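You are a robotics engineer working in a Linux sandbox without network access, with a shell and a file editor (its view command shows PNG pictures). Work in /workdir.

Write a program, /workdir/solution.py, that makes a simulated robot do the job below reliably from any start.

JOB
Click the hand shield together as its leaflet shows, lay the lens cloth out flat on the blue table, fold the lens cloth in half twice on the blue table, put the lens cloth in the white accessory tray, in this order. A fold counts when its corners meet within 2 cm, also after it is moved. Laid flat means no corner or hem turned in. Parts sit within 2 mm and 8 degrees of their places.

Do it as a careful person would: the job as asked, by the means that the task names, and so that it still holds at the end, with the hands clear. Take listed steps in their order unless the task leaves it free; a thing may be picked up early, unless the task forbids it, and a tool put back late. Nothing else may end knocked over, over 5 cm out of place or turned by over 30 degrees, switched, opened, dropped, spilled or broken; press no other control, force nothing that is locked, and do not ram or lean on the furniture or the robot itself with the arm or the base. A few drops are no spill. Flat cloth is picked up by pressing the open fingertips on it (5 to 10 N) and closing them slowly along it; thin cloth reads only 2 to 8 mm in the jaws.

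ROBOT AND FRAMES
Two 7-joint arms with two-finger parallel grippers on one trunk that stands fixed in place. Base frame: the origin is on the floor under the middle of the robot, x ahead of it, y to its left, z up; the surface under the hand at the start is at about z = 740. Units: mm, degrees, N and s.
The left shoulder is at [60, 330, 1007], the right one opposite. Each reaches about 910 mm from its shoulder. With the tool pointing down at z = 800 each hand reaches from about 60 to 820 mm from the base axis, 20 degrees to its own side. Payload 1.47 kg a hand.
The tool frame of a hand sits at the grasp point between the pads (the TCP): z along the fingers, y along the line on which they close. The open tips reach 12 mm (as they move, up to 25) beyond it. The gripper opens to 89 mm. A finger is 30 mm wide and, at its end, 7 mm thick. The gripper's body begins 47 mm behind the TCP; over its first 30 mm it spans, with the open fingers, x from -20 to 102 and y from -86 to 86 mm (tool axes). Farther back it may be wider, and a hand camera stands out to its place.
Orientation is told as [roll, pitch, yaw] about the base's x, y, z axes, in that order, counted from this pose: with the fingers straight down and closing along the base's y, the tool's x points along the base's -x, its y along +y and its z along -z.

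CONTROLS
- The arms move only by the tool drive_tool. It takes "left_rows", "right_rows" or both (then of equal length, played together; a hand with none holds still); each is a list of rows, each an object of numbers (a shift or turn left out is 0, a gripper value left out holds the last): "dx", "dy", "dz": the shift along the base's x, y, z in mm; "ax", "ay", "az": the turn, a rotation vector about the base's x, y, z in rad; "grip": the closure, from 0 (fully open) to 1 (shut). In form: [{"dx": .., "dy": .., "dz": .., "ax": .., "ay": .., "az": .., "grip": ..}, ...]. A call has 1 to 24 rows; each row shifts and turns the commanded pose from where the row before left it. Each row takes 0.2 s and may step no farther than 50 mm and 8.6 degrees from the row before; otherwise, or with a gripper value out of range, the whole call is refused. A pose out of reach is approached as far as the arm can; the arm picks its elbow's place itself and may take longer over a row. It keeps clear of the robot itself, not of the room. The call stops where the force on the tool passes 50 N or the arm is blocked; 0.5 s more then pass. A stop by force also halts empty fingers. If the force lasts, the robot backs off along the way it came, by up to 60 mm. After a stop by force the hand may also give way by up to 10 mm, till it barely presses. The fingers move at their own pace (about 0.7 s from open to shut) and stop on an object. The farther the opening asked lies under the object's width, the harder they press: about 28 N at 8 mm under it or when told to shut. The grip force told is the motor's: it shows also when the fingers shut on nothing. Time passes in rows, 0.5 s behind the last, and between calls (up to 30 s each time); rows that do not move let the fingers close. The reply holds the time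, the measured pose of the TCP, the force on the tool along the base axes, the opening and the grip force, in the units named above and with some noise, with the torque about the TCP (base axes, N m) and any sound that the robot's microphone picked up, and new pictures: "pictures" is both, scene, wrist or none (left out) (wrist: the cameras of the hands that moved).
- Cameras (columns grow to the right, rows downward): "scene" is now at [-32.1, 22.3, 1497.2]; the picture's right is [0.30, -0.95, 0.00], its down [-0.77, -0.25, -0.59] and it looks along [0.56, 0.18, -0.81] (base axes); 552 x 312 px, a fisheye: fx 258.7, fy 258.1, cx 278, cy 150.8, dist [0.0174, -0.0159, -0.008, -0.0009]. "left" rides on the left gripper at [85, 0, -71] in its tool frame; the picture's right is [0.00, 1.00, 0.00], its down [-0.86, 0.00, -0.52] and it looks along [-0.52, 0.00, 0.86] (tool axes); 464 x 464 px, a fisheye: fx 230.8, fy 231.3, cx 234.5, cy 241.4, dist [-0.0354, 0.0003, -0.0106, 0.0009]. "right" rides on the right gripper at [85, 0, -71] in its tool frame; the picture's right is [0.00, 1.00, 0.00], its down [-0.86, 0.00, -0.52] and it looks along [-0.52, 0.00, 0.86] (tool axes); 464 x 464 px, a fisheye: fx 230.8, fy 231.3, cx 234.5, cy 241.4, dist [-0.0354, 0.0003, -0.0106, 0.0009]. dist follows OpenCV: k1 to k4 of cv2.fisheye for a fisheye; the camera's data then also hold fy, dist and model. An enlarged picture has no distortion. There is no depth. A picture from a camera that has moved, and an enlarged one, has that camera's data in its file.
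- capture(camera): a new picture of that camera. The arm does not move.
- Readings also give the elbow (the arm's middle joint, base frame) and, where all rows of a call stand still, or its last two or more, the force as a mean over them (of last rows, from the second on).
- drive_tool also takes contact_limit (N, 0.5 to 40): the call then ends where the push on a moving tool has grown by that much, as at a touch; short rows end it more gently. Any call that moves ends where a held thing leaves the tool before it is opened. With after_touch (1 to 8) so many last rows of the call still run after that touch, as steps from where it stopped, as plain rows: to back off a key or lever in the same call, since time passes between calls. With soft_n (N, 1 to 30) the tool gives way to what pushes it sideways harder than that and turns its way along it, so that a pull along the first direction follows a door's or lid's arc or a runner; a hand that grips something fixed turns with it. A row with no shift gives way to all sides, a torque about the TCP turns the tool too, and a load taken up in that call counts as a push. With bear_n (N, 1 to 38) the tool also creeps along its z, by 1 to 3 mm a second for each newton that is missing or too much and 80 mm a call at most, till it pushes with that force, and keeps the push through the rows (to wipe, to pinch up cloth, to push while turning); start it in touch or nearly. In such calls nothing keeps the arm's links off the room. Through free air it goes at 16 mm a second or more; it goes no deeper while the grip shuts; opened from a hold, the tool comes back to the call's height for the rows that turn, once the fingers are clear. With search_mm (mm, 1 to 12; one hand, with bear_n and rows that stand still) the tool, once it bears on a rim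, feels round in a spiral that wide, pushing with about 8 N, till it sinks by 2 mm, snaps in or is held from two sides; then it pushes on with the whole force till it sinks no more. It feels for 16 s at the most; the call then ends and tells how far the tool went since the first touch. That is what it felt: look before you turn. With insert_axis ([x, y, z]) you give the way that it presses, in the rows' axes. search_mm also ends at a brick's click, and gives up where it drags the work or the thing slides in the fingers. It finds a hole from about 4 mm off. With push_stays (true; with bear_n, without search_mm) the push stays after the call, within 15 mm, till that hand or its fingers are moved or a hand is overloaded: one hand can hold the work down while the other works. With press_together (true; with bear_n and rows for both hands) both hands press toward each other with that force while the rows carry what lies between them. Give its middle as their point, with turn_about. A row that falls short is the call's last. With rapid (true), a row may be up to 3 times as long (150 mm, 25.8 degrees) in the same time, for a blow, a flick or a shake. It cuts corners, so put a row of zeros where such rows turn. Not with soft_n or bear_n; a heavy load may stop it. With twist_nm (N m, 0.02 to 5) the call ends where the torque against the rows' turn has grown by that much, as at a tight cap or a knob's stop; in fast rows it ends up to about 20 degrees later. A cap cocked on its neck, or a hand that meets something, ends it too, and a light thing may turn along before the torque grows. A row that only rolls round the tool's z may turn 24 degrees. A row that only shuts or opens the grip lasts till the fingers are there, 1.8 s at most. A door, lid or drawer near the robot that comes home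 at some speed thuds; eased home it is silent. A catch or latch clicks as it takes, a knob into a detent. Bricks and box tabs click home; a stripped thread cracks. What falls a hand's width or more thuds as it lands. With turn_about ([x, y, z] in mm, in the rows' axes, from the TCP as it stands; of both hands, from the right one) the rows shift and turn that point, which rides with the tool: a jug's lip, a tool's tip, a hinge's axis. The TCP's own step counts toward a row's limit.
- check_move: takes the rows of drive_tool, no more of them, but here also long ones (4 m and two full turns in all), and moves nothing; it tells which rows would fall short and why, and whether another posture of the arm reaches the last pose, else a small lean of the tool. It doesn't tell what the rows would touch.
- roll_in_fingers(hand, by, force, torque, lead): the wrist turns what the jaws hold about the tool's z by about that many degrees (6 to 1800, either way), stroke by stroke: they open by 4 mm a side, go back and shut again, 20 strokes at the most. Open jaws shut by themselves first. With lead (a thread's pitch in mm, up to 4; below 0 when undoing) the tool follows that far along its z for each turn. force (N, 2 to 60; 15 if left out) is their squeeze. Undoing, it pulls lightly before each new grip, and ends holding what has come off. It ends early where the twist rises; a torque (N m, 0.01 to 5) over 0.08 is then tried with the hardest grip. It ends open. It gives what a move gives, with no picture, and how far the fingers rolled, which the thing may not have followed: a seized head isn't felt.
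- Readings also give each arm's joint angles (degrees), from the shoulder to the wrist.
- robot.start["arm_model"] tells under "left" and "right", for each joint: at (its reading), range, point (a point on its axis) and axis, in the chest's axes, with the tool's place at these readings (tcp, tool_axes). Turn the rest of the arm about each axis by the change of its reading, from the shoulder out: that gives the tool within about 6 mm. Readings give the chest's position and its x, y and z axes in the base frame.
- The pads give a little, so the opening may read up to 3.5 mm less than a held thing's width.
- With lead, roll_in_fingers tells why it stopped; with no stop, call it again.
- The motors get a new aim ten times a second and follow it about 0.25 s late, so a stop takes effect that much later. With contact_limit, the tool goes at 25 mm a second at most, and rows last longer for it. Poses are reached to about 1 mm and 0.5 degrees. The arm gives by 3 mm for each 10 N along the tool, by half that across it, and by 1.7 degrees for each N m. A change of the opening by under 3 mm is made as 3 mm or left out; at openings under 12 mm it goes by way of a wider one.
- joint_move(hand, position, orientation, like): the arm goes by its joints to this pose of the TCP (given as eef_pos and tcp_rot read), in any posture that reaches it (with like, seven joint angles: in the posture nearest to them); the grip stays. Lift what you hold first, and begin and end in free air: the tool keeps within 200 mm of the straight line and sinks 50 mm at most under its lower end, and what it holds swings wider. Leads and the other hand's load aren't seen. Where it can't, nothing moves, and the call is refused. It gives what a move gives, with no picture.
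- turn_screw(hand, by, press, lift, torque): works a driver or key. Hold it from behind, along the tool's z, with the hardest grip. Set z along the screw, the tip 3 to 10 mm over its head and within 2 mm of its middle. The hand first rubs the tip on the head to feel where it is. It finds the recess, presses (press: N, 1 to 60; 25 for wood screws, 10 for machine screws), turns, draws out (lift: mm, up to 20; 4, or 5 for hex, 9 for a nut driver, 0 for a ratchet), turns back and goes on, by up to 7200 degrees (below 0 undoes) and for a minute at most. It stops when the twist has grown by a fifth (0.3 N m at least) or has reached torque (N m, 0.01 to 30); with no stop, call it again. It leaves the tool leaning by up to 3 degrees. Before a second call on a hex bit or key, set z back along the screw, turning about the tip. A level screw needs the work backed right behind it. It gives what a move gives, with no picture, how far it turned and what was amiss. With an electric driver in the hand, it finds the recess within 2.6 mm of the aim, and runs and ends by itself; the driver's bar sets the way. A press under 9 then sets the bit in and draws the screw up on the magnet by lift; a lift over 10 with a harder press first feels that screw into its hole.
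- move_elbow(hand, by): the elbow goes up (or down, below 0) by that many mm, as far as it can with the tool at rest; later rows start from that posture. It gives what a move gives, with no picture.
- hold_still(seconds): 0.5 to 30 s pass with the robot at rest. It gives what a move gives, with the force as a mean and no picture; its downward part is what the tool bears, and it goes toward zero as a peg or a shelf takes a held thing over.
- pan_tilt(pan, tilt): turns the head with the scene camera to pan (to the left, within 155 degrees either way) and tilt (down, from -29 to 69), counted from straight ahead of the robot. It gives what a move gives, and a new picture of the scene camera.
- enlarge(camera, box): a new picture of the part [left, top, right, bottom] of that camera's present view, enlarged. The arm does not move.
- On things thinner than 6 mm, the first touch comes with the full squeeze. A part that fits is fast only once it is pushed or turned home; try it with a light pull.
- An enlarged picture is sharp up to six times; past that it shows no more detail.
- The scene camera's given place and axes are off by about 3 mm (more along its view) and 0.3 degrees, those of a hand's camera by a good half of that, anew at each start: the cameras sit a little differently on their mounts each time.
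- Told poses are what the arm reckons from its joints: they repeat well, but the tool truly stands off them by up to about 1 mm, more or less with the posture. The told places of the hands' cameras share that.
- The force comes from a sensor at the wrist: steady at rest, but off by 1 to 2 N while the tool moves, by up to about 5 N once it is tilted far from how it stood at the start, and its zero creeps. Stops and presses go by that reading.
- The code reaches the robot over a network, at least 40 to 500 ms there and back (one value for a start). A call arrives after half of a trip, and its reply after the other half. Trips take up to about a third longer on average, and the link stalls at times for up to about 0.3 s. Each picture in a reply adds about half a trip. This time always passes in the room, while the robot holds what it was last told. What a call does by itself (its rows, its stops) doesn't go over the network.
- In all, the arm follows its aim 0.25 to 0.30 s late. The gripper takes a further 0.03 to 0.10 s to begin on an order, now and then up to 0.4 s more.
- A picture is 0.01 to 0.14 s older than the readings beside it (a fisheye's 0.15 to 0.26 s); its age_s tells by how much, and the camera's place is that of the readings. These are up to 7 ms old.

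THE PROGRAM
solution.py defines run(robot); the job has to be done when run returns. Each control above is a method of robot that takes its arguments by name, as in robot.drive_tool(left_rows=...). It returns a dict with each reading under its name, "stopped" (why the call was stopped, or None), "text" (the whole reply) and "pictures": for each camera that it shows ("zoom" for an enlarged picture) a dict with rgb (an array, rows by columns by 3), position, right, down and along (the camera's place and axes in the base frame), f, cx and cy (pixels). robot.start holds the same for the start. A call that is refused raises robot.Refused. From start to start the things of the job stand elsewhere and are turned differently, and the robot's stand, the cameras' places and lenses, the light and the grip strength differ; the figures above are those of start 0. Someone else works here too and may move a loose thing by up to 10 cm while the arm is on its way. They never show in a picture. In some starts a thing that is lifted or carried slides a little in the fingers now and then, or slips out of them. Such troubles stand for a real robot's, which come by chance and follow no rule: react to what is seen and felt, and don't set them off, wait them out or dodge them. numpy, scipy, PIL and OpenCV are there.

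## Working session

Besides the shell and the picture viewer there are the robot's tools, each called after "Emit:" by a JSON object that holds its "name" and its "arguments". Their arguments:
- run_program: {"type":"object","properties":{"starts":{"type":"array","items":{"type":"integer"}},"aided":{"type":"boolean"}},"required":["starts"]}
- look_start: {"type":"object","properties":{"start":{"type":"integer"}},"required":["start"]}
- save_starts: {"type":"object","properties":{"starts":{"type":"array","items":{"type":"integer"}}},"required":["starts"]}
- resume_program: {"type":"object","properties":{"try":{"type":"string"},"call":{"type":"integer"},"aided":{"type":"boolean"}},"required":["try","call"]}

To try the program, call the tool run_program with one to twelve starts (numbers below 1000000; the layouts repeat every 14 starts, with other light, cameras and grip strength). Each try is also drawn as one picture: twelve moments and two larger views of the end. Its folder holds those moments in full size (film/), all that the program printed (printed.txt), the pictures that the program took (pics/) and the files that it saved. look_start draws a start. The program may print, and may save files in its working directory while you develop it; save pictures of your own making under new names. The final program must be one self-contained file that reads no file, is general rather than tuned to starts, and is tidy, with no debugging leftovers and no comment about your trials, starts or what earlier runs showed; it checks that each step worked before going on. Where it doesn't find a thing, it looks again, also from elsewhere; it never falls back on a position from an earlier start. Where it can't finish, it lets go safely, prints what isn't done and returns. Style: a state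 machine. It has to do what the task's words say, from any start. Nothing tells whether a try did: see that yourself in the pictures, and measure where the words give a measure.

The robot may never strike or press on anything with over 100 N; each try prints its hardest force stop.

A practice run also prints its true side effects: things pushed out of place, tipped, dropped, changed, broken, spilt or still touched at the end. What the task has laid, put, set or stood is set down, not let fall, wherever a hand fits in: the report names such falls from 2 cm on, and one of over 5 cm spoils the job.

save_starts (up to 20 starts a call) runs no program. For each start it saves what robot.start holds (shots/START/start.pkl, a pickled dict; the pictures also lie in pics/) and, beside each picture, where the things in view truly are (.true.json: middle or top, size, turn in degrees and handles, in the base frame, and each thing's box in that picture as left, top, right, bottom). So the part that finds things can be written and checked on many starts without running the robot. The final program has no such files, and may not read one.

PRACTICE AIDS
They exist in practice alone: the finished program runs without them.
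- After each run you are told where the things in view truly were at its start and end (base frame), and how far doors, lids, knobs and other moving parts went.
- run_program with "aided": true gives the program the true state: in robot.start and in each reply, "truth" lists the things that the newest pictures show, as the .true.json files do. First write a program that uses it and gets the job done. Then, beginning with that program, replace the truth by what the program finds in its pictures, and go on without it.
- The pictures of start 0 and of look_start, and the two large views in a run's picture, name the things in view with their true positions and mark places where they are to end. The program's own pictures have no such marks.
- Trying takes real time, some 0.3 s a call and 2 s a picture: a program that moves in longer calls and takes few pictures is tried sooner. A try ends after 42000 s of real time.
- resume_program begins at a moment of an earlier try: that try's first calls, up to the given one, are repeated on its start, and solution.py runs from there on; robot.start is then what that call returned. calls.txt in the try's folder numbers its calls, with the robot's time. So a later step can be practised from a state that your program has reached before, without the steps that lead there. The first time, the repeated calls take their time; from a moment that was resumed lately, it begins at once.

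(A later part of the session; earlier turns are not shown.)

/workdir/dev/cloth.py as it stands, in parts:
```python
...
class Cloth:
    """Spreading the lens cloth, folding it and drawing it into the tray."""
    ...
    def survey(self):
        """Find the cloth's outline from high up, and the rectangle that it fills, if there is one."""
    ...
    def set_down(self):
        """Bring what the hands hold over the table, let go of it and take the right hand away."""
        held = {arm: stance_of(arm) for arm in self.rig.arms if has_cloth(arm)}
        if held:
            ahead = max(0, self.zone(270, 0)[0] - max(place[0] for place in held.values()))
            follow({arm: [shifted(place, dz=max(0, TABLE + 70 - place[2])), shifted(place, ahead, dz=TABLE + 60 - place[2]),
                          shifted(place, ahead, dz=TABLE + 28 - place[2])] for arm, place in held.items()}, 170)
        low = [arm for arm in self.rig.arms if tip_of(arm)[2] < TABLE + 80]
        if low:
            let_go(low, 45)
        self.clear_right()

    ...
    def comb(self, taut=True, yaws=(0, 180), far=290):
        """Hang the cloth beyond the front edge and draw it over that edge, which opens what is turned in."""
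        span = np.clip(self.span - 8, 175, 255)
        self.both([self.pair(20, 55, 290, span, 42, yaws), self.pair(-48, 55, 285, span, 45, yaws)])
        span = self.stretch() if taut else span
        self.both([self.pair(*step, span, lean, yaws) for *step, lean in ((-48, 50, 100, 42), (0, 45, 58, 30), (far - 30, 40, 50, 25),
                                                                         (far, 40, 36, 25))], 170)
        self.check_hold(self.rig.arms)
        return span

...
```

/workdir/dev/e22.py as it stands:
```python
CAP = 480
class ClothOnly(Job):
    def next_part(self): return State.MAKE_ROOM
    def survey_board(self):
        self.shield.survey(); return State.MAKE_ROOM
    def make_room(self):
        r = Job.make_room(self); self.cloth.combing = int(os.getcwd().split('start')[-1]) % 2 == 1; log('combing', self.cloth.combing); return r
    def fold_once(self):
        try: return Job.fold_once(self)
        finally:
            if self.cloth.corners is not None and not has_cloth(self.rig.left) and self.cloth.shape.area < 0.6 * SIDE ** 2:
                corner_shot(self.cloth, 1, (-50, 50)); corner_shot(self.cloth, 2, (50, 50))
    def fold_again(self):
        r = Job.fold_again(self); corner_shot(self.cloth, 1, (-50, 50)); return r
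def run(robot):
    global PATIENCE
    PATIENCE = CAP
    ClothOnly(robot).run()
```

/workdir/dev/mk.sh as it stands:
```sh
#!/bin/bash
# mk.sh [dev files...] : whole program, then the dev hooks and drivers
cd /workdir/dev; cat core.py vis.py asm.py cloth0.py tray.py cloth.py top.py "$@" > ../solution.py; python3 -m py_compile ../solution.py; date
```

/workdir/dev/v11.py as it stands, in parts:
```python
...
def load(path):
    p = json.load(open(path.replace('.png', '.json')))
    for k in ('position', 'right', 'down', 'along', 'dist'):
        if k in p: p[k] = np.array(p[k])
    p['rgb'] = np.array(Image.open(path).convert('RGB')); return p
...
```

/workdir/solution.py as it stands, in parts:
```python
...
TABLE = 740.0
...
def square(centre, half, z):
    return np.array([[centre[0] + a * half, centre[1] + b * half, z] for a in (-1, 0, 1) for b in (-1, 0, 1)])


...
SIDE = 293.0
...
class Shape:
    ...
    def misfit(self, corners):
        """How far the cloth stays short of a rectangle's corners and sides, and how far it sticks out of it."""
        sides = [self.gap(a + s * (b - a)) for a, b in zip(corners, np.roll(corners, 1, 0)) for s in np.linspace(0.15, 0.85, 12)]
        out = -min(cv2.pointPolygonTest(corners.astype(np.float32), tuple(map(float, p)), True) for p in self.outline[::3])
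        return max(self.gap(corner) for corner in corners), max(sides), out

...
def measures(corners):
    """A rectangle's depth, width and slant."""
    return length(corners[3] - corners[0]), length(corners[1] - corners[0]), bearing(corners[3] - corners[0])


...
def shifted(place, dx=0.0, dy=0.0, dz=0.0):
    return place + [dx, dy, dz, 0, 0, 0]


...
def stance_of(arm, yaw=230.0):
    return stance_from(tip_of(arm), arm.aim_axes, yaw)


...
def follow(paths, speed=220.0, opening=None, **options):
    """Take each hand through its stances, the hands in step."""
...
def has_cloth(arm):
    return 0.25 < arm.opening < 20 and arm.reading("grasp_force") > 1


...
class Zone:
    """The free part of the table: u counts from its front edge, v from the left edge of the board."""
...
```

```bash
cd /workdir/dev; python3 - <<'EOF'
s = open('cloth.py').read()
s = s.replace('''((-48, 50, 100, 42), (0, 45, 58, 30), (far - 30, 40, 50, 25),
                                                                         (far, 40, 36, 25))], 170)''', '''((-48, 50, 100, 42), (0, 45, 58, 30), (far, 40, 48, 25))], 170)''')
a = s.index("        held = {arm: stance_of(arm) for arm in self.rig.arms if has_cloth(arm)}"); b = s.index("        low = [arm for arm")
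s = s[:a] + '''        held = {arm: stance_of(arm) for arm in self.rig.arms if has_cloth(arm)}
        if held:
            ahead = max(0, self.zone(270, 0)[0] - max(place[0] for place in held.values()))
            follow({arm: [shifted(place, dz=max(0, TABLE + 50 - place[2])), shifted(place, ahead, dz=TABLE + 48 - place[2])]
                    for arm, place in held.items()}, 170)
''' + s[b:]
open('cloth.py', 'w').write(s)
EOF
./mk.sh dbg.py e22.py; python3 t21.py 0 fold1 fold2 stow 2>&1 | cut -c1-170 | tail -n +5; for k in 1 7; do python3 t21.py $k 2>&1 | awk '/^--|^==|joint_move|Error|Trouble|Trace/ {print; next} {m=999; for(i=1;i<=NF;i++){ if($i=="margin" && $(i+1)<m) m=$(i+1); if($i=="gap"){g=$(i+1); gsub(/[(,]/,"",g)} } if(m<15 || g<45) print}' | cut -c1-170; done
cat > v23.py <<'EOF'
import sys, glob, pickle; sys.path[:0] = ['/workdir', '/workdir/dev']
import solution as S; S.log = lambda *a: None
from solution import *
np.set_printoptions(suppress=True, precision=1, linewidth=200)
Z = {0: (320, 322.5), 1: (370, 172.5), 7: (370, 122.5)}
def zone_of(k): k %= 14; return np.array(Z[0 if k in (0, 2, 3, 6, 9, 10) else 7 if k in (7, 11) else 1])
if __name__ == '__main__':
  for k in range(12):
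    o = zone_of(k); pic = pickle.load(open(f'/workdir/runs/013_start{k}/over_01_heap.pkl', 'rb'))[0]
    S.look_over = lambda *a: pic
    z = Zone(None, square(o + [234, -114.5], 102, 780)); print(k, z.origin - o)
    z.origin = o; C = Cloth.__new__(Cloth); C.zone = z; C.left = None
    class R: last = {'t': 0}
    C.rig = R
    for f in sorted(glob.glob(f'/workdir/runs/013_start{k}/over_*')):
        if not any(t in f for t in ('spread2', 'flat', 'slid', 'hung', 'dragged')): continue
        pic, t = pickle.load(open(f, 'rb'))[:2]
        try: C.survey()
        except Trouble as e: print('   ', f[-15:], e); continue
        if C.shape.area > 0.5 * SIDE ** 2: print('   ', f[-15:-4], t['lies_open'], 'spread' * C.spread_out, 'FLAT' * C.flat, 'over' * bool(C.overhangs), 'side' * C.side_turned_in, '' if C.corners is None else (np.array(measures(C.corners)), np.array(C.shape.misfit(C.corners))))
EOF
python3 v23.py | sed 's/array//g'
```

```text
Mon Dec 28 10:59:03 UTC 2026
-- fold1
True True
  t29 l [157 307 113] lean 11 margin 52 J[-2 11 62 46] r [169  59 120] lean 47 margin 37 J[ 10  41  32 -72] gap (219, 4, 5, '[170  41 137]')
  t30 l [157 306   5] lean 11 margin 70 J[ 0 13 48 43] r [169  60  13] lean 47 margin 31 J[ 11  47  27 -80] gap (216, 3, 5, '[170  42  30]')
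  t33 l [157 306   3] lean 11 margin 70 J[ 0 13 47 43] r [169  60  10] lean 47 margin 30 J[  6  53  29 -82] gap (217, 3, 5, '[170  42  27]')
  t34 l [157 306  15] lean 11 margin 70 J[ 0 13 49 44] r [169  60  22] lean 47 margin 31 J[  4  54  30 -82] gap (217, 3, 5, '[170  42  33]')
  t37 l [-48 341 158] lean 11 margin 55 J[-5  6 67 26] r [-48  95 165] lean 47 margin 33 J[  0  53  13 -63] gap (68, 0, 3, '[-48  77 182]')
  t39 l [ 15 341  71] lean 11 margin 49 J[ 0  8 53 30] r [15 95 78] lean 47 margin 56 J[  5  62  13 -79] gap (61, 0, 3, '[-48  77 112]')
  t44 l [286  64  13] lean 24 margin 58 J[  3 -23  67  24] r [42 34 13] lean 24 margin 45 J[-18  30  25  42] gap (84, 0, 3, '[44 49 39]')
  t46 l [294  54  80] lean 24 margin 62 J[  2 -20  75  21] r [37 22 80] lean 24 margin 57 J[-15  20  28  48] gap (42, 1, 4, '[ 33  13 103]')
  t49 r [  10 -230  250] lean 0 margin 66 J[-3  0 71 12] gap (23, 1, 4, '[ 33 -12 138]')
-- fold2
True
  t55 l [149 187 131] lean 2 margin 50 J[ 3 -3 49 77] r [164  69 120] lean 48 margin 33 J[ 15  38  33 -74] gap (64, 4, 5, '[166  50 137]')
  t56 l [149 187  31] lean 2 margin 46 J[ 1 -5 33 79] gap (41, 3, 5, '[166  50 137]')
  t57 l [149 187  31] lean 2 margin 46 J[ 1 -5 33 79] gap (41, 3, 5, '[166  50 137]')
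  t58 l [154 150  63] lean 11 margin 48 J[ 5 15 44 61] gap (55, 3, 5, '[166  50 137]')
  t59 l [154 150   5] lean 11 margin 49 J[ 4 17 35 58] gap (36, 3, 5, '[166  50 137]')
  t63 l [155 143  38] lean 11 margin 49 J[ 1 17 40 60] gap (49, 3, 5, '[166  50 137]')
  t64 l [149 187  31] lean 2 margin 46 J[-4 -3 33 77] gap (39, 3, 5, '[166  50 137]')
  t65 l [149 187  31] lean 2 margin 46 J[-3 -3 33 77] gap (39, 3, 5, '[166  50 137]')
  t66 l [153 156   5] lean 11 margin 48 J[ 2 18 36 57] r [164  70  13] lean 52 margin 31 J[ 18  49  24 -91] gap (65, 4, 5, '[165  51  53]')
  t68 l [153 156   3] lean 11 margin 49 J[ 1 18 36 57] r [164  70  10] lean 52 margin 30 J[ 11  58  27 -94] gap (68, 4, 5, '[165  51  26]')
  t69 l [153 156  15] lean 11 margin 49 J[ 0 18 37 57] r [164  70  22] lean 52 margin 30 J[  8  60  28 -94] gap (68, 4, 5, '[165  51  32]')
  t73 l [-48 141 158] lean 11 margin 26 J[-5  6 68 48] r [-48  55 166] lean 51 margin 33 J[  7  81   9 -94] gap (68, 4, 5, '[ 86  39 183]')
  t75 l [ 15 141  71] lean 11 margin 18 J[ 0 14 46 47] r [15 55 79] lean 51 margin 59 J[   1   95   16 -110] gap (69, 4, 5, '[ -6  35 100]')
  t77 l [178 141  14] lean 11 margin 29 J[ 2 16 40 55] r [178  55  22] lean 51 margin 35 J[ -4  78  31 -96] gap (69, 4, 5, '[111  35  59]')
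  t79 l [178 147  83] lean 11 margin 54 J[ 0 14 50 57] r [178  31  81] lean 51 margin 35 J[ -3  75  31 -96] gap (69, 4, 5, '[178  35  37]')
  t83 r [  10 -230  250] lean 0 margin 54 J[-9  0 71 11] gap (126, 6, 6, '[178 -13 130]')
-- stow
True
  t88 l [169  48  91] lean 5 margin 48 J[  5  -6  49 -44] gap (102, 3, 5, '[  10 -230  275]')
  t90 l [169  48   4] lean 5 margin 48 J[  2  -9  35 -41] gap (103, 3, 5, '[  10 -230  275]')
  t92 l [169  48   1] lean 5 margin 48 J[  1  -8  34 -41] gap (117, 3, 5, '[  10 -230  275]')
  t93 l [169  48  13] lean 5 margin 48 J[  1  -8  36 -42] gap (113, 3, 5, '[  10 -230  275]')
  t99 l [283 320  34] lean 5 margin 51 J[-6 10 60 41] gap (117, 3, 5, '[  10 -230  275]')
  t102 l [ 89 553  18] lean 5 margin 53 J[-6 12 58 64] gap (196, 0, 5, '[  10 -230  275]')
  t105 l [ 89 553  81] lean 5 margin 51 J[-3  8 65 66] gap (224, 0, 5, '[  10 -230  275]')
  t109 l [ 64 472 226] lean 5 margin 53 J[  5   4  66 -58] gap (220, 0, 5, '[  10 -230  275]')
  t111 l [130 405 103] lean 0 margin 76 J[  3  -1  53 -44] gap (217, 0, 5, '[  10 -230  275]')
  t112 l [130 405  45] lean 0 margin 73 J[  2  -1  45 -44] gap (217, 0, 5, '[  10 -230  275]')
  t114 l [130 405  13] lean 0 margin 73 J[  0   0  41 -45] gap (216, 0, 5, '[  10 -230  275]')
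  t115 l [130 405  13] lean 0 margin 73 J[  0   0  41 -45] gap (216, 0, 5, '[  10 -230  275]')
  t117 l [302 359  13] lean 0 margin 51 J[ -1   1  55 -12] gap (201, 0, 5, '[  10 -230  275]')
  t118 l [302 359  98] lean 0 margin 47 J[  0   0  65 -12] gap (201, 0, 5, '[  10 -230  275]')
  t120 l [199 420 226] lean 5 margin 53 J[  1   3  69 -44] gap (206, 0, 5, '[  10 -230  275]')
==== layout 1
  t6 r [ -40 -652  255] lean 0 margin 39 J[ -4  -2  75 -26] gap (329, 5, 5, '[  64 -333  286]')
  joint_move left [566. 532. 991.]
-- round
  t26 l [105 185 112] lean 8 margin 36 J[ 7  2 35 -6] gap (420, 1, 1, '[ -40 -652  280]')
  t36 l [78 51 60] lean 0 margin 23 J[ 1  0 36 15] gap (417, 3, 1, '[ -40 -652  280]')
  t37 l [195  90  60] lean 0 margin 46 J[-1  0 43  7] gap (441, 1, 1, '[ -40 -652  280]')
  t42 r [  0  15 115] lean 34 margin 21 J[ -1 -18   0  19] gap (187, 1, 4, '[ -8   3 135]')
  t43 r [  0  15 115] lean 34 margin 51 J[  0 -18   0  19] gap (187, 1, 4, '[ -8   3 135]')
  t44 r [ 56  63 101] lean 24 margin 63 J[ 10 -12  21   9] gap (121, 4, 5, '[ 50  54 124]')
  t45 r [ 56  63 101] lean 24 margin 76 J[  9 -11  21   8] gap (121, 4, 5, '[ 50  54 124]')
  t47 r [91 67  9] lean 24 margin 74 J[  6 -10  13   5] gap (110, 6, 5, '[85 58 55]')
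  t49 r [91 67  5] lean 24 margin 73 J[ 5 -8 13  3] gap (115, 6, 5, '[85 58 28]')
  t50 r [91 67 17] lean 24 margin 74 J[ 5 -7 14  2] gap (112, 6, 5, '[85 58 40]')
  t51 l [265 120 200] lean 0 margin 68 J[-1  0 68  3] r [91 67 67] lean 24 margin 76 J[ 5 -6 19  1] gap (112, 6, 5, '[85 58 65]')
  t75 l [-48 317 285] lean 0 margin 44 J[ -8  -5  80 -25] gap (100, 5, 5, '[-58  40 303]')
  t79 l [290 302  48] lean 0 margin 22 J[  1  -1  52 -12] r [290  40  48] lean 26 margin 34 J[ 20 -15  35 -11] gap (119, 5, 5, '[252  32  72]')
  t80 l [290 302  48] lean 0 margin 67 J[  1   0  52 -13] r [290  40  48] lean 26 margin 34 J[ 17 -11  35 -13] gap (121, 5, 5, '[284  31  70]')
  t81 l [290 302 118] lean 0 margin 63 J[  0   0  61 -13] r [282  29 115] lean 26 margin 34 J[ 11  -2  38 -16] gap (121, 5, 5, '[284  31  70]')
  t85 r [  10 -230  250] lean 0 margin 47 J[ 4  0 70 -5] gap (157, 5, 5, '[276  -6 137]')
-- lay0
  t100 l [235 310 315] lean 0 margin 52 J[  0   0  86 -60] gap (102, 5, 5, '[228  38 336]')
  t101 l [275 310 315] lean 0 margin 36 J[  0   0  91 -59] r [275  48 315] lean 37 margin 36 J[  2   6  44 -18] gap (144, 5, 5, '[266  36 335]')
  t105 l [-48 314  14] lean 0 margin 18 J[ -4  -1  24 -74] r [-48  52  14] lean 37 margin 34 J[-13   4 -18  10] gap (122, 5, 5, '[194  39 282]')
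  t107 l [-56 314 104] lean 0 margin 18 J[ -2  -1  46 -75] r [-56  52 104] lean 37 margin 50 J[-24  10  -6   4] gap (140, 0, 5, '[-64  39 124]')
  t109 r [  10 -230  250] lean 0 margin 43 J[-7 -1 70 -3] gap (152, 0, 5, '[-64  14 135]')
-- lay1
  t125 l [-48 317 285] lean 0 margin 45 J[ -4  -2  80 -73] gap (130, 5, 5, '[-58  40 303]')
  t129 l [240 302  48] lean 0 margin 22 J[  2  -1  47 -58] r [240  40  48] lean 24 margin -999 J[ -37 -132  -50  152] gap (126, 5, 5, '[114  33  75]')
  t131 l [250 310 315] lean 0 margin 47 J[  0   0  88 -60] r [250  48 315] lean 33 margin -999 J[ -37 -132  -50  152] gap (154, 5, 5, '[236  32 109]')
  t132 l [275 310 315] lean 0 margin 36 J[  0   0  92 -59] r [275  48 315] lean 37 margin -999 J[ -37 -132  -50  152] gap (219, 1, 3, '[266  36 335]')
  t137 l [-48 314  14] lean 0 margin 18 J[ -4  -1  24 -74] r [-48  52  14] lean 37 margin -999 J[ -15 -158   -5  170] gap (130, 5, 5, '[ 93  40 181]')
  t138 l [-56 314 104] lean 0 margin 18 J[ -2  -1  46 -75] r [-56  52 104] lean 37 margin 2 J[ -28 -157  -17  172] gap (140, 0, 5, '[-64  39 124]')
  t141 r [  10 -230  250] lean 0 margin -1 J[ -11 -176  -76  172] gap (152, 0, 5, '[-64  14 135]')
-- slide
True True False
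  t145 l [199 193  60] lean 0 margin 52 J[ 6 -3 43  3] gap (224, 3, 3, '[  10 -230  275]')
  t146 l [199 193  -2] lean 0 margin 61 J[ 4 -3 34  3] gap (250, 1, 3, '[  10 -230  275]')
  t150 l [287 187  35] lean 0 margin 73 J[ 2 -1 48 -1] gap (229, 1, 3, '[  10 -230  275]')
-- turn
  t154 l [302  50  98] lean 12 margin 53 J[  5   7  42 -42] r [ 47  69 100] lean 19 margin -999 J[  -3 -180  -67  191] gap (6, 2, 2, '[ 41  63 123]')
  t155 r [ 47  69 100] lean 19 margin -999 J[  -3 -180  -67  191] gap (6, 2, 2, '[ 41  63 123]')
  t157 l [297  55   5] lean 12 margin 77 J[  3   9  31 -45] r [50 72  7] lean 19 margin -999 J[  -3 -180  -67  191] gap (-9, 2, 3, '[44 66 31]')
  t160 l [297  55   3] lean 12 margin 77 J[  2  11  30 -46] r [50 72  4] lean 19 margin -999 J[  -3 -180  -67  191] gap (-12, 2, 3, '[44 66 28]')
  t161 l [297  55  15] lean 12 margin 77 J[  1  11  32 -46] r [50 72 16] lean 19 margin -999 J[  -3 -180  -67  191] gap (-12, 2, 3, '[44 66 34]')
  t163 l [197 217 250] lean 0 margin 77 J[-7  0 72 -7] r [ 30  50 250] lean 39 margin -999 J[   1 -184  -37  175] gap (-6, 2, 2, '[44 66 80]')
  t166 l [-48 283 285] lean 0 margin 45 J[-6 -4 81 23] r [-48  55 285] lean 44 margin -20 J[  -5 -195  -32  188] gap (132, 5, 5, '[ 16  39 289]')
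  t167 l [-48 317 285] lean 0 margin 45 J[-8 -4 80 18] gap (146, 0, 5, '[-58  40 303]')
  t171 l [285 302  48] lean 0 margin 22 J[ 1 -1 52 32] r [285  40  48] lean 25 margin -999 J[  23 -203  -48  167] gap (126, 0, 3, '[-57  36 119]')
  t172 l [285 302  48] lean 0 margin 68 J[ 1  0 52 31] r [285  40  48] lean 25 margin -999 J[  23 -203  -48  167] gap (161, 1, 3, '[279  31  70]')
  t174 l [285 302 118] lean 0 margin 65 J[ 0  0 60 31] r [278  29 115] lean 25 margin -999 J[  23 -203  -48  167] gap (161, 1, 3, '[279  31  70]')
  t177 r [  10 -230  250] lean 0 margin -999 J[   2 -180  -76  176] gap (179, 1, 3, '[173 -62 151]')
-- fold1
True True
  t183 l [157 307 113] lean 12 margin 52 J[-3 14 56 61] r [169  61 117] lean 29 margin -999 J[   6 -172  -77  149] gap (213, 5, 5, '[ 96 -80 202]')
  t184 l [157 306   5] lean 12 margin 61 J[ 0 17 41 56] r [169  62   9] lean 29 margin -999 J[   6 -172  -77  149] gap (247, 3, 5, '[170  50  31]')
  t186 l [157 306   3] lean 12 margin 61 J[ 0 17 40 57] r [169  62   7] lean 29 margin -999 J[   6 -172  -77  149] gap (247, 3, 5, '[170  50  28]')
  t188 l [157 306  15] lean 12 margin 61 J[ 0 17 42 57] r [169  62  19] lean 29 margin -999 J[   6 -172  -77  149] gap (247, 3, 5, '[170  50  34]')
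  t191 l [-48 339 158] lean 12 margin 37 J[-5  7 64 45] r [-48  95 162] lean 29 margin -999 J[   9 -170  -51  145] gap (147, 0, 5, '[-48  82 184]')
  t193 l [ 15 339  71] lean 12 margin 31 J[ 0 13 47 45] r [15 95 75] lean 29 margin 5 J[   5 -162  -50  134] gap (150, 0, 5, '[-48  82 166]')
  t198 l [284  64  13] lean 24 margin 36 J[  2 -17  83  30] r [42 34 13] lean 24 margin -999 J[  -7 -159  -35  214] gap (30, 1, 3, '[38 24 36]')
  t200 l [292  54  80] lean 24 margin 26 J[  1 -15  93  27] r [37 22 80] lean 24 margin -42 J[  -6 -163  -40  217] gap (-2, 2, 3, '[ 33  13 103]')
  t203 r [  10 -230  250] lean 0 margin -41 J[   1 -180  -76  175] gap (6, 2, 3, '[ 33 -12 138]')
-- fold2
  t208 l [149 187 131] lean 3 margin 52 J[ 2 -3 51 97] r [164  69 120] lean 46 margin -999 J[   9 -158  -68  130] gap (118, 4, 5, '[166  51 137]')
  t220 l [153 156   5] lean 12 margin 50 J[ 3 20 32 75] r [164  71  13] lean 46 margin -999 J[   9 -158  -68  130] gap (91, 3, 5, '[166  52  96]')
  t222 l [153 156   3] lean 12 margin 50 J[ 1 21 32 74] r [164  71  10] lean 46 margin -999 J[   9 -158  -68  130] gap (93, 3, 5, '[166  52  27]')
  t223 l [153 156  15] lean 12 margin 50 J[ 1 21 33 75] r [164  71  22] lean 46 margin -999 J[   9 -158  -68  130] gap (94, 3, 5, '[166  52  33]')
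  t226 l [-48 141 158] lean 12 margin 22 J[ 0 12 63 77] r [-48  55 165] lean 46 margin -999 J[  26 -129  -24   93] gap (58, 4, 5, '[  6  37 185]')
  t229 l [ 15 141  71] lean 12 margin 14 J[ 0 18 40 71] r [15 55 78] lean 46 margin 49 J[  19 -114  -25   69] gap (58, 4, 5, '[ -6  37 101]')
  t231 l [178 141  14] lean 12 margin 28 J[ 0 20 37 71] r [178  55  21] lean 46 margin -999 J[  -8 -119  -52   93] gap (58, 4, 5, '[111  37  60]')
  t233 l [178 147  83] lean 12 margin 57 J[-1 16 47 74] r [178  33  82] lean 46 margin -999 J[  -8 -119  -52   93] gap (60, 4, 5, '[178  37  38]')
  t236 r [  10 -230  250] lean 0 margin -999 J[ -12 -175  -76  171] gap (70, 4, 5, '[178 -10 132]')
-- stow
  t242 l [169  48  91] lean 6 margin 52 J[  4  -5  54 -27] gap (122, 3, 5, '[  10 -230  275]')
  t243 l [169  48   4] lean 6 margin 63 J[  2  -6  42 -26] gap (123, 3, 5, '[  10 -230  275]')
  t246 l [169  48   1] lean 6 margin 63 J[  1  -5  41 -27] gap (134, 3, 5, '[  10 -230  275]')
  t247 l [169  48  13] lean 6 margin 63 J[  0  -5  43 -27] gap (130, 3, 5, '[  10 -230  275]')
  t252 l [283 320  34] lean 6 margin 60 J[-6 11 56 54] gap (133, 3, 5, '[  10 -230  275]')
  t256 l [ 89 553  18] lean 6 margin 65 J[-7 14 44 73] gap (266, 1, 3, '[  10 -230  275]')
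  t258 l [ 89 553  81] lean 6 margin 76 J[-4  9 52 76] gap (360, 1, 3, '[  10 -230  275]')
  t263 l [ 64 472 226] lean 6 margin 65 J[  2   4  61 -44] gap (338, 1, 3, '[  10 -230  275]')
  t264 l [130 404 103] lean 0 margin 62 J[  3  -1  49 -28] gap (318, 1, 3, '[  10 -230  275]')
  t266 l [130 404  45] lean 0 margin 61 J[  2  -1  40 -28] gap (316, 1, 3, '[  10 -230  275]')
  t268 l [130 404  13] lean 0 margin 60 J[  1   0  36 -28] gap (314, 1, 3, '[  10 -230  275]')
  t269 l [130 404  13] lean 0 margin 60 J[  0   0  36 -28] gap (314, 1, 3, '[  10 -230  275]')
  t271 l [302 359  13] lean 0 margin 58 J[-1  1 52  1] gap (281, 1, 3, '[  10 -230  275]')
  t272 l [302 359  98] lean 0 margin 55 J[ 0  0 62  1] gap (277, 1, 3, '[  10 -230  275]')
  t274 l [199 420 226] lean 6 margin 62 J[  0   3  64 -29] gap (284, 1, 3, '[  10 -230  275]')
==== layout 7
  t6 r [ -40 -603  255] lean 0 margin 40 J[ -5  -2  75 -26] gap (165, 5, 5, '[  60 -296  321]')
  t11 l [199 360 226] lean 5 margin 27 J[ -3   2  60 -18] gap (448, 1, 1, '[ -40 -602  280]')
-- round
  t26 l [105 185 112] lean 7 margin 36 J[ 8  1 35  2] gap (422, 1, 1, '[ -40 -602  280]')
  t27 l [105 185   5] lean 7 margin 32 J[ 4 -4 15  6] gap (445, 1, 1, '[ -40 -602  280]')
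  t36 l [78 51 60] lean 0 margin 27 J[ 0  0 37 21] gap (387, 3, 1, '[ -40 -602  280]')
  t38 l [195  90  60] lean 0 margin 49 J[-2  1 43 12] gap (431, 1, 1, '[ -40 -602  280]')
  t43 r [  0  15 115] lean 34 margin 19 J[ -6 -17  -3  17] gap (189, 3, 5, '[ -8   3 135]')
  t43 r [  0  15 115] lean 34 margin 42 J[ -6 -17  -3  18] gap (189, 3, 5, '[ -8   3 135]')
  t45 r [ 56  62 101] lean 24 margin 53 J[  9 -10  17   8] gap (120, 4, 5, '[ 50  54 124]')
  t45 r [ 56  62 101] lean 24 margin 65 J[  8 -10  17   7] gap (120, 4, 5, '[ 50  54 124]')
  t47 r [92 68  9] lean 24 margin 68 J[ 5 -9  8  4] gap (108, 6, 5, '[86 59 55]')
  t49 r [92 68  5] lean 24 margin 72 J[ 4 -8  8  3] gap (114, 6, 5, '[86 59 28]')
  t50 r [92 68 17] lean 24 margin 71 J[ 4 -7  9  3] gap (111, 6, 5, '[86 59 40]')
  t51 l [265 120 200] lean 0 margin 66 J[-2  0 69  8] r [92 68 67] lean 24 margin 71 J[ 6 -5 15  1] gap (111, 6, 5, '[86 59 65]')
  t75 l [-48 317 285] lean 0 margin 42 J[ -8  -5  82 -16] gap (100, 5, 5, '[-58  41 303]')
  t79 l [290 302  48] lean 0 margin 18 J[ 0  0 51 -8] r [290  40  48] lean 24 margin 44 J[ 23 -18  33  -8] gap (119, 5, 5, '[284  31  71]')
  t80 l [290 302  48] lean 0 margin 70 J[ 0  0 51 -8] r [290  40  48] lean 24 margin 47 J[ 19 -13  32 -11] gap (119, 5, 5, '[284  31  71]')
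  t82 l [290 302 118] lean 0 margin 66 J[ 0  0 60 -8] r [283  30 115] lean 24 margin 47 J[ 13  -3  36 -16] gap (119, 5, 5, '[284  31  71]')
  t85 r [  10 -230  250] lean 0 margin 42 J[  5   1  70 -11] gap (154, 5, 5, '[276  -4 138]')
-- lay0
  t101 l [275 310 315] lean 0 margin 41 J[  0   0  90 -54] r [275  48 315] lean 30 margin 36 J[  1   6  54 -17] gap (131, 5, 5, '[267  38 336]')
  t106 l [-48 314  14] lean 0 margin 14 J[ -3  -1  24 -66] r [-48  52  14] lean 37 margin 41 J[-14   6 -23   9] gap (121, 5, 5, '[214  39 303]')
  t107 l [-56 314 104] lean 0 margin 14 J[ -1  -1  48 -66] r [-56  52 104] lean 37 margin 41 J[-30  21  -9  -3] gap (147, 5, 5, '[-57  40  34]')
  t110 r [  10 -230  250] lean 0 margin 34 J[-26  -8  71  -2] gap (171, 5, 5, '[-65  15 135]')
-- lay1
  t125 l [-48 317 285] lean 0 margin 42 J[ -4  -2  81 -64] gap (128, 5, 5, '[-58  41 303]')
  t129 l [240 302  48] lean 0 margin 18 J[  1  -1  45 -54] r [240  40  48] lean 24 margin 44 J[ 23 -21  26  -2] gap (121, 5, 5, '[234  31  71]')
  t131 l [250 310 315] lean 0 margin 51 J[  0   0  87 -55] r [250  48 315] lean 26 margin 36 J[ 12  -2  59 -12] gap (121, 5, 5, '[235  33 109]')
  t132 l [275 310 315] lean 0 margin 41 J[  0   0  90 -54] r [275  48 315] lean 30 margin 36 J[ 11   0  53 -14] gap (131, 5, 5, '[267  38 336]')
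  t136 l [-48 314  14] lean 0 margin 14 J[ -3  -1  24 -66] r [-48  52  14] lean 37 margin 41 J[-16   4 -23  11] gap (121, 5, 5, '[214  39 303]')
  t138 l [-56 314 104] lean 0 margin 14 J[ -1  -1  48 -66] r [-56  52 104] lean 37 margin 41 J[-31  18  -9  -1] gap (147, 5, 5, '[-57  40  34]')
  t140 r [  10 -230  250] lean 0 margin 34 J[-24  -8  71  -2] gap (171, 5, 5, '[-65  15 135]')
-- slide
True True False
  t144 l [199 193  60] lean 0 margin 52 J[ 6 -2 43  8] gap (256, 5, 5, '[  10 -230  275]')
  t146 l [199 193  -2] lean 0 margin 61 J[ 4 -3 34  8] gap (271, 3, 5, '[  10 -230  275]')
  t150 l [287 187  35] lean 0 margin 73 J[ 2 -1 48  2] gap (290, 3, 5, '[  10 -230  275]')
-- turn
  t166 l [-48 283 285] lean 0 margin 42 J[-4 -3 82 32] r [-48  55 285] lean 44 margin 46 J[  7 -24  11  14] gap (133, 5, 5, '[ 14  40 295]')
  t167 l [-48 317 285] lean 0 margin 43 J[-7 -4 82 27] gap (160, 5, 5, '[-58  41 303]')
  t171 l [285 302  48] lean 0 margin 18 J[ 0  0 50 36] r [285  40  48] lean 24 margin 44 J[ 22 -18  32 -23] gap (140, 5, 5, '[279  31  71]')
  t172 l [285 302  48] lean 0 margin 71 J[ 0  0 50 36] r [285  40  48] lean 24 margin 48 J[ 19 -13  31 -25] gap (140, 5, 5, '[279  31  71]')
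  t174 l [285 302 118] lean 0 margin 68 J[ 0  0 59 36] r [278  30 115] lean 24 margin 49 J[ 13  -3  35 -30] gap (140, 5, 5, '[279  31  71]')
  t177 r [  10 -230  250] lean 0 margin 42 J[  6   2  70 -11] gap (176, 5, 5, '[271  -4 138]')
-- fold1
True True
  t183 l [157 307 113] lean 11 margin 51 J[-3 15 53 66] r [169  61 117] lean 29 margin 56 J[  8  29  40 -72] gap (180, 4, 5, '[170  49 139]')
  t184 l [157 306   5] lean 11 margin 57 J[ 0 19 38 61] r [169  62   9] lean 29 margin 64 J[  8  35  31 -80] gap (179, 4, 5, '[170  50  31]')
  t186 l [157 306   3] lean 11 margin 57 J[ 0 19 38 61] r [169  62   7] lean 29 margin 64 J[  5  38  31 -82] gap (179, 4, 5, '[170  50  28]')
  t187 l [157 306  15] lean 11 margin 57 J[ 0 18 39 61] r [169  62  19] lean 29 margin 64 J[  3  39  33 -82] gap (179, 4, 5, '[170  50  34]')
  t191 l [-48 339 158] lean 11 margin 31 J[-5  8 64 52] r [-48  95 162] lean 29 margin 62 J[  1  32  25 -54] gap (175, 0, 5, '[-48  82 184]')
  t193 l [ 15 339  71] lean 11 margin 25 J[ 0 14 45 50] r [15 95 75] lean 29 margin 61 J[  2  43  21 -71] gap (178, 0, 5, '[-48  82 166]')
-- fold2
  t228 l [ 15 141  71] lean 11 margin 14 J[ 0 19 37 80] r [15 55 78] lean 46 margin 48 J[   0   95   27 -124] gap (58, 4, 5, '[ -6  37 101]')
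  t236 r [  10 -230  250] lean 0 margin 42 J[  1   0  70 -10] gap (115, 4, 5, '[178 -10 132]')
-- stow
True
  t242 l [169  48  91] lean 5 margin 52 J[  3  -4  55 -22] gap (129, 3, 5, '[  10 -230  275]')
  t243 l [169  48   4] lean 5 margin 66 J[  1  -5  43 -22] gap (129, 3, 5, '[  10 -230  275]')
  t246 l [169  48   1] lean 5 margin 66 J[  1  -4  43 -22] gap (140, 3, 5, '[  10 -230  275]')
  t247 l [169  48  13] lean 5 margin 66 J[  0  -4  44 -22] gap (136, 3, 5, '[  10 -230  275]')
  t252 l [283 320  34] lean 5 margin 61 J[-7 12 54 58] gap (139, 3, 5, '[  10 -230  275]')
  t256 l [ 89 553  18] lean 5 margin 66 J[-7 14 40 76] gap (331, 1, 5, '[  10 -230  275]')
  t258 l [ 89 553  81] lean 5 margin 66 J[-4 10 48 80] gap (401, 0, 5, '[  10 -230  275]')
  t262 l [ 64 472 226] lean 5 margin 58 J[  0   4  60 -39] gap (377, 1, 3, '[  10 -230  275]')
  t264 l [130 405 103] lean 0 margin 56 J[  4   0  47 -23] gap (378, 1, 3, '[  10 -230  275]')
  t265 l [130 405  45] lean 0 margin 55 J[  2  -1  38 -23] gap (382, 1, 3, '[  10 -230  275]')
  t268 l [130 405  13] lean 0 margin 55 J[  1   0  34 -23] gap (385, 1, 3, '[  10 -230  275]')
  t268 l [130 405  13] lean 0 margin 55 J[  0   0  34 -23] gap (387, 1, 3, '[  10 -230  275]')
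  t271 l [302 359  13] lean 0 margin 59 J[-1  1 50  5] gap (337, 1, 5, '[  10 -230  275]')
  t272 l [302 359  98] lean 0 margin 60 J[ 0  0 60  5] gap (337, 1, 5, '[  10 -230  275]')
  t274 l [199 420 226] lean 5 margin 67 J[  0   2  62 -24] gap (358, 1, 5, '[  10 -230  275]')
0 [-7.   0.5]
    _08_spread2 0.72 spread   side (([249.3, 256.4,  -5. ]), ([11.1,  6.1,  7.6]))
    _09_dragged 0.71 spread   side (([246.6, 256.7, -16.5]), ([11.7,  7.1, 10.5]))
    _30_spread2 0.85 spread   side (([267.6, 288.4, -12.9]), ([36.7, 17.1, 34.5]))
1 [-7.   4.5]
    _08_spread2 0.73 spread   side (([247.8, 258.7, -14. ]), ([15.5,  4.1,  8.7]))
    _09_dragged 0.74 spread   side (([248.1, 260.1, -14.9]), ([16.7,  3.2,  7.9]))
    _17_spread2 0.7 spread   side (([249.3, 246. ,  -5.1]), ([18.7,  7.4, 26. ]))
    _18_dragged 0.7 spread   side (([249.4, 245.9,  -5.1]), ([19. ,  7.6, 25.7]))Traceback (most recent call last):
  File "/workdir/dev/v23.py", line 20, in <module>
    if C.shape.area > 0.5 * SIDE ** 2: print('   ', f[-15:-4], t['lies_open'], 'spread' * C.spread_out, 'FLAT' * C.flat, 'over' * bool(C.overhangs), 'side' * C.side_turned_in, '' if C.corners is None else (np.array(measures(C.corners)), np.array(C.shape.misfit(C.corners))))
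                                                                               ~~~~~~~~~^~~~~~~~~~~~~~
TypeError: can't multiply sequence by non-int of type 'numpy.bool'
```

```bash
cd /workdir; ls dev; wc -l dev/core.py dev/vis.py dev/asm.py dev/cloth0.py dev/tray.py dev/cloth.py dev/top.py dev/dbg.py dev/e22.py; cat dev/mk.sh
```

```text
a1.py
asm.py
asm_029.py
asm_only_032.py
base.py
c2.sh
cal.py
chk.py
cl.py
cl.sh
cl2.py
cl3.py
clear.py
cloth.py
cloth0.py
cloth0_037.py
core.py
core_029.py
core_037.py
core_old.py
dbg.py
e1.py
e10.py
e11.py
e12.py
e13.py
e14.py
e15.py
e16.py
e17.py
e18.py
e2.py
e20.py
e21.py
e22.py
e3.py
e4.py
e5.py
e6.py
e7.py
e8.py
e9.py
edges.py
f2.py
fake.py
fold.py
fold_037.py
home_in.txt
ident.py
ids.py
lg.sh
mk.sh
mont.py
off.py
ov.py
sh2.py
shape.py
sv.py
t1.py
t10.py
t11.py
t12.py
t13.py
t2.py
t20.py
t21.py
t3.py
t4.py
t5.py
t6.py
t7.py
t8.py
t9.py
top.py
top_asm.py
tray.py
v1.py
v10.py
v11.py
v12.py
v13.py
v14.py
v15.py
v16.py
v17.py
v18.py
v19.py
v2.py
v20.py
v21.py
v22.py
v23.py
v3.py
v4.py
v5.py
v6.py
v7.py
v8.py
v9.py
vis.py
vis_029.py
  414 dev/core.py
  240 dev/vis.py
  387 dev/asm.py
  261 dev/cloth0.py
   94 dev/tray.py
  344 dev/cloth.py
  209 dev/top.py
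  104 dev/dbg.py
   18 dev/e22.py
 2071 total
#!/bin/bash
# mk.sh [dev files...] : whole program, then the dev hooks and drivers
cd /workdir/dev; cat core.py vis.py asm.py cloth0.py tray.py cloth.py top.py "$@" > ../solution.py; python3 -m py_compile ../solution.py; date
```

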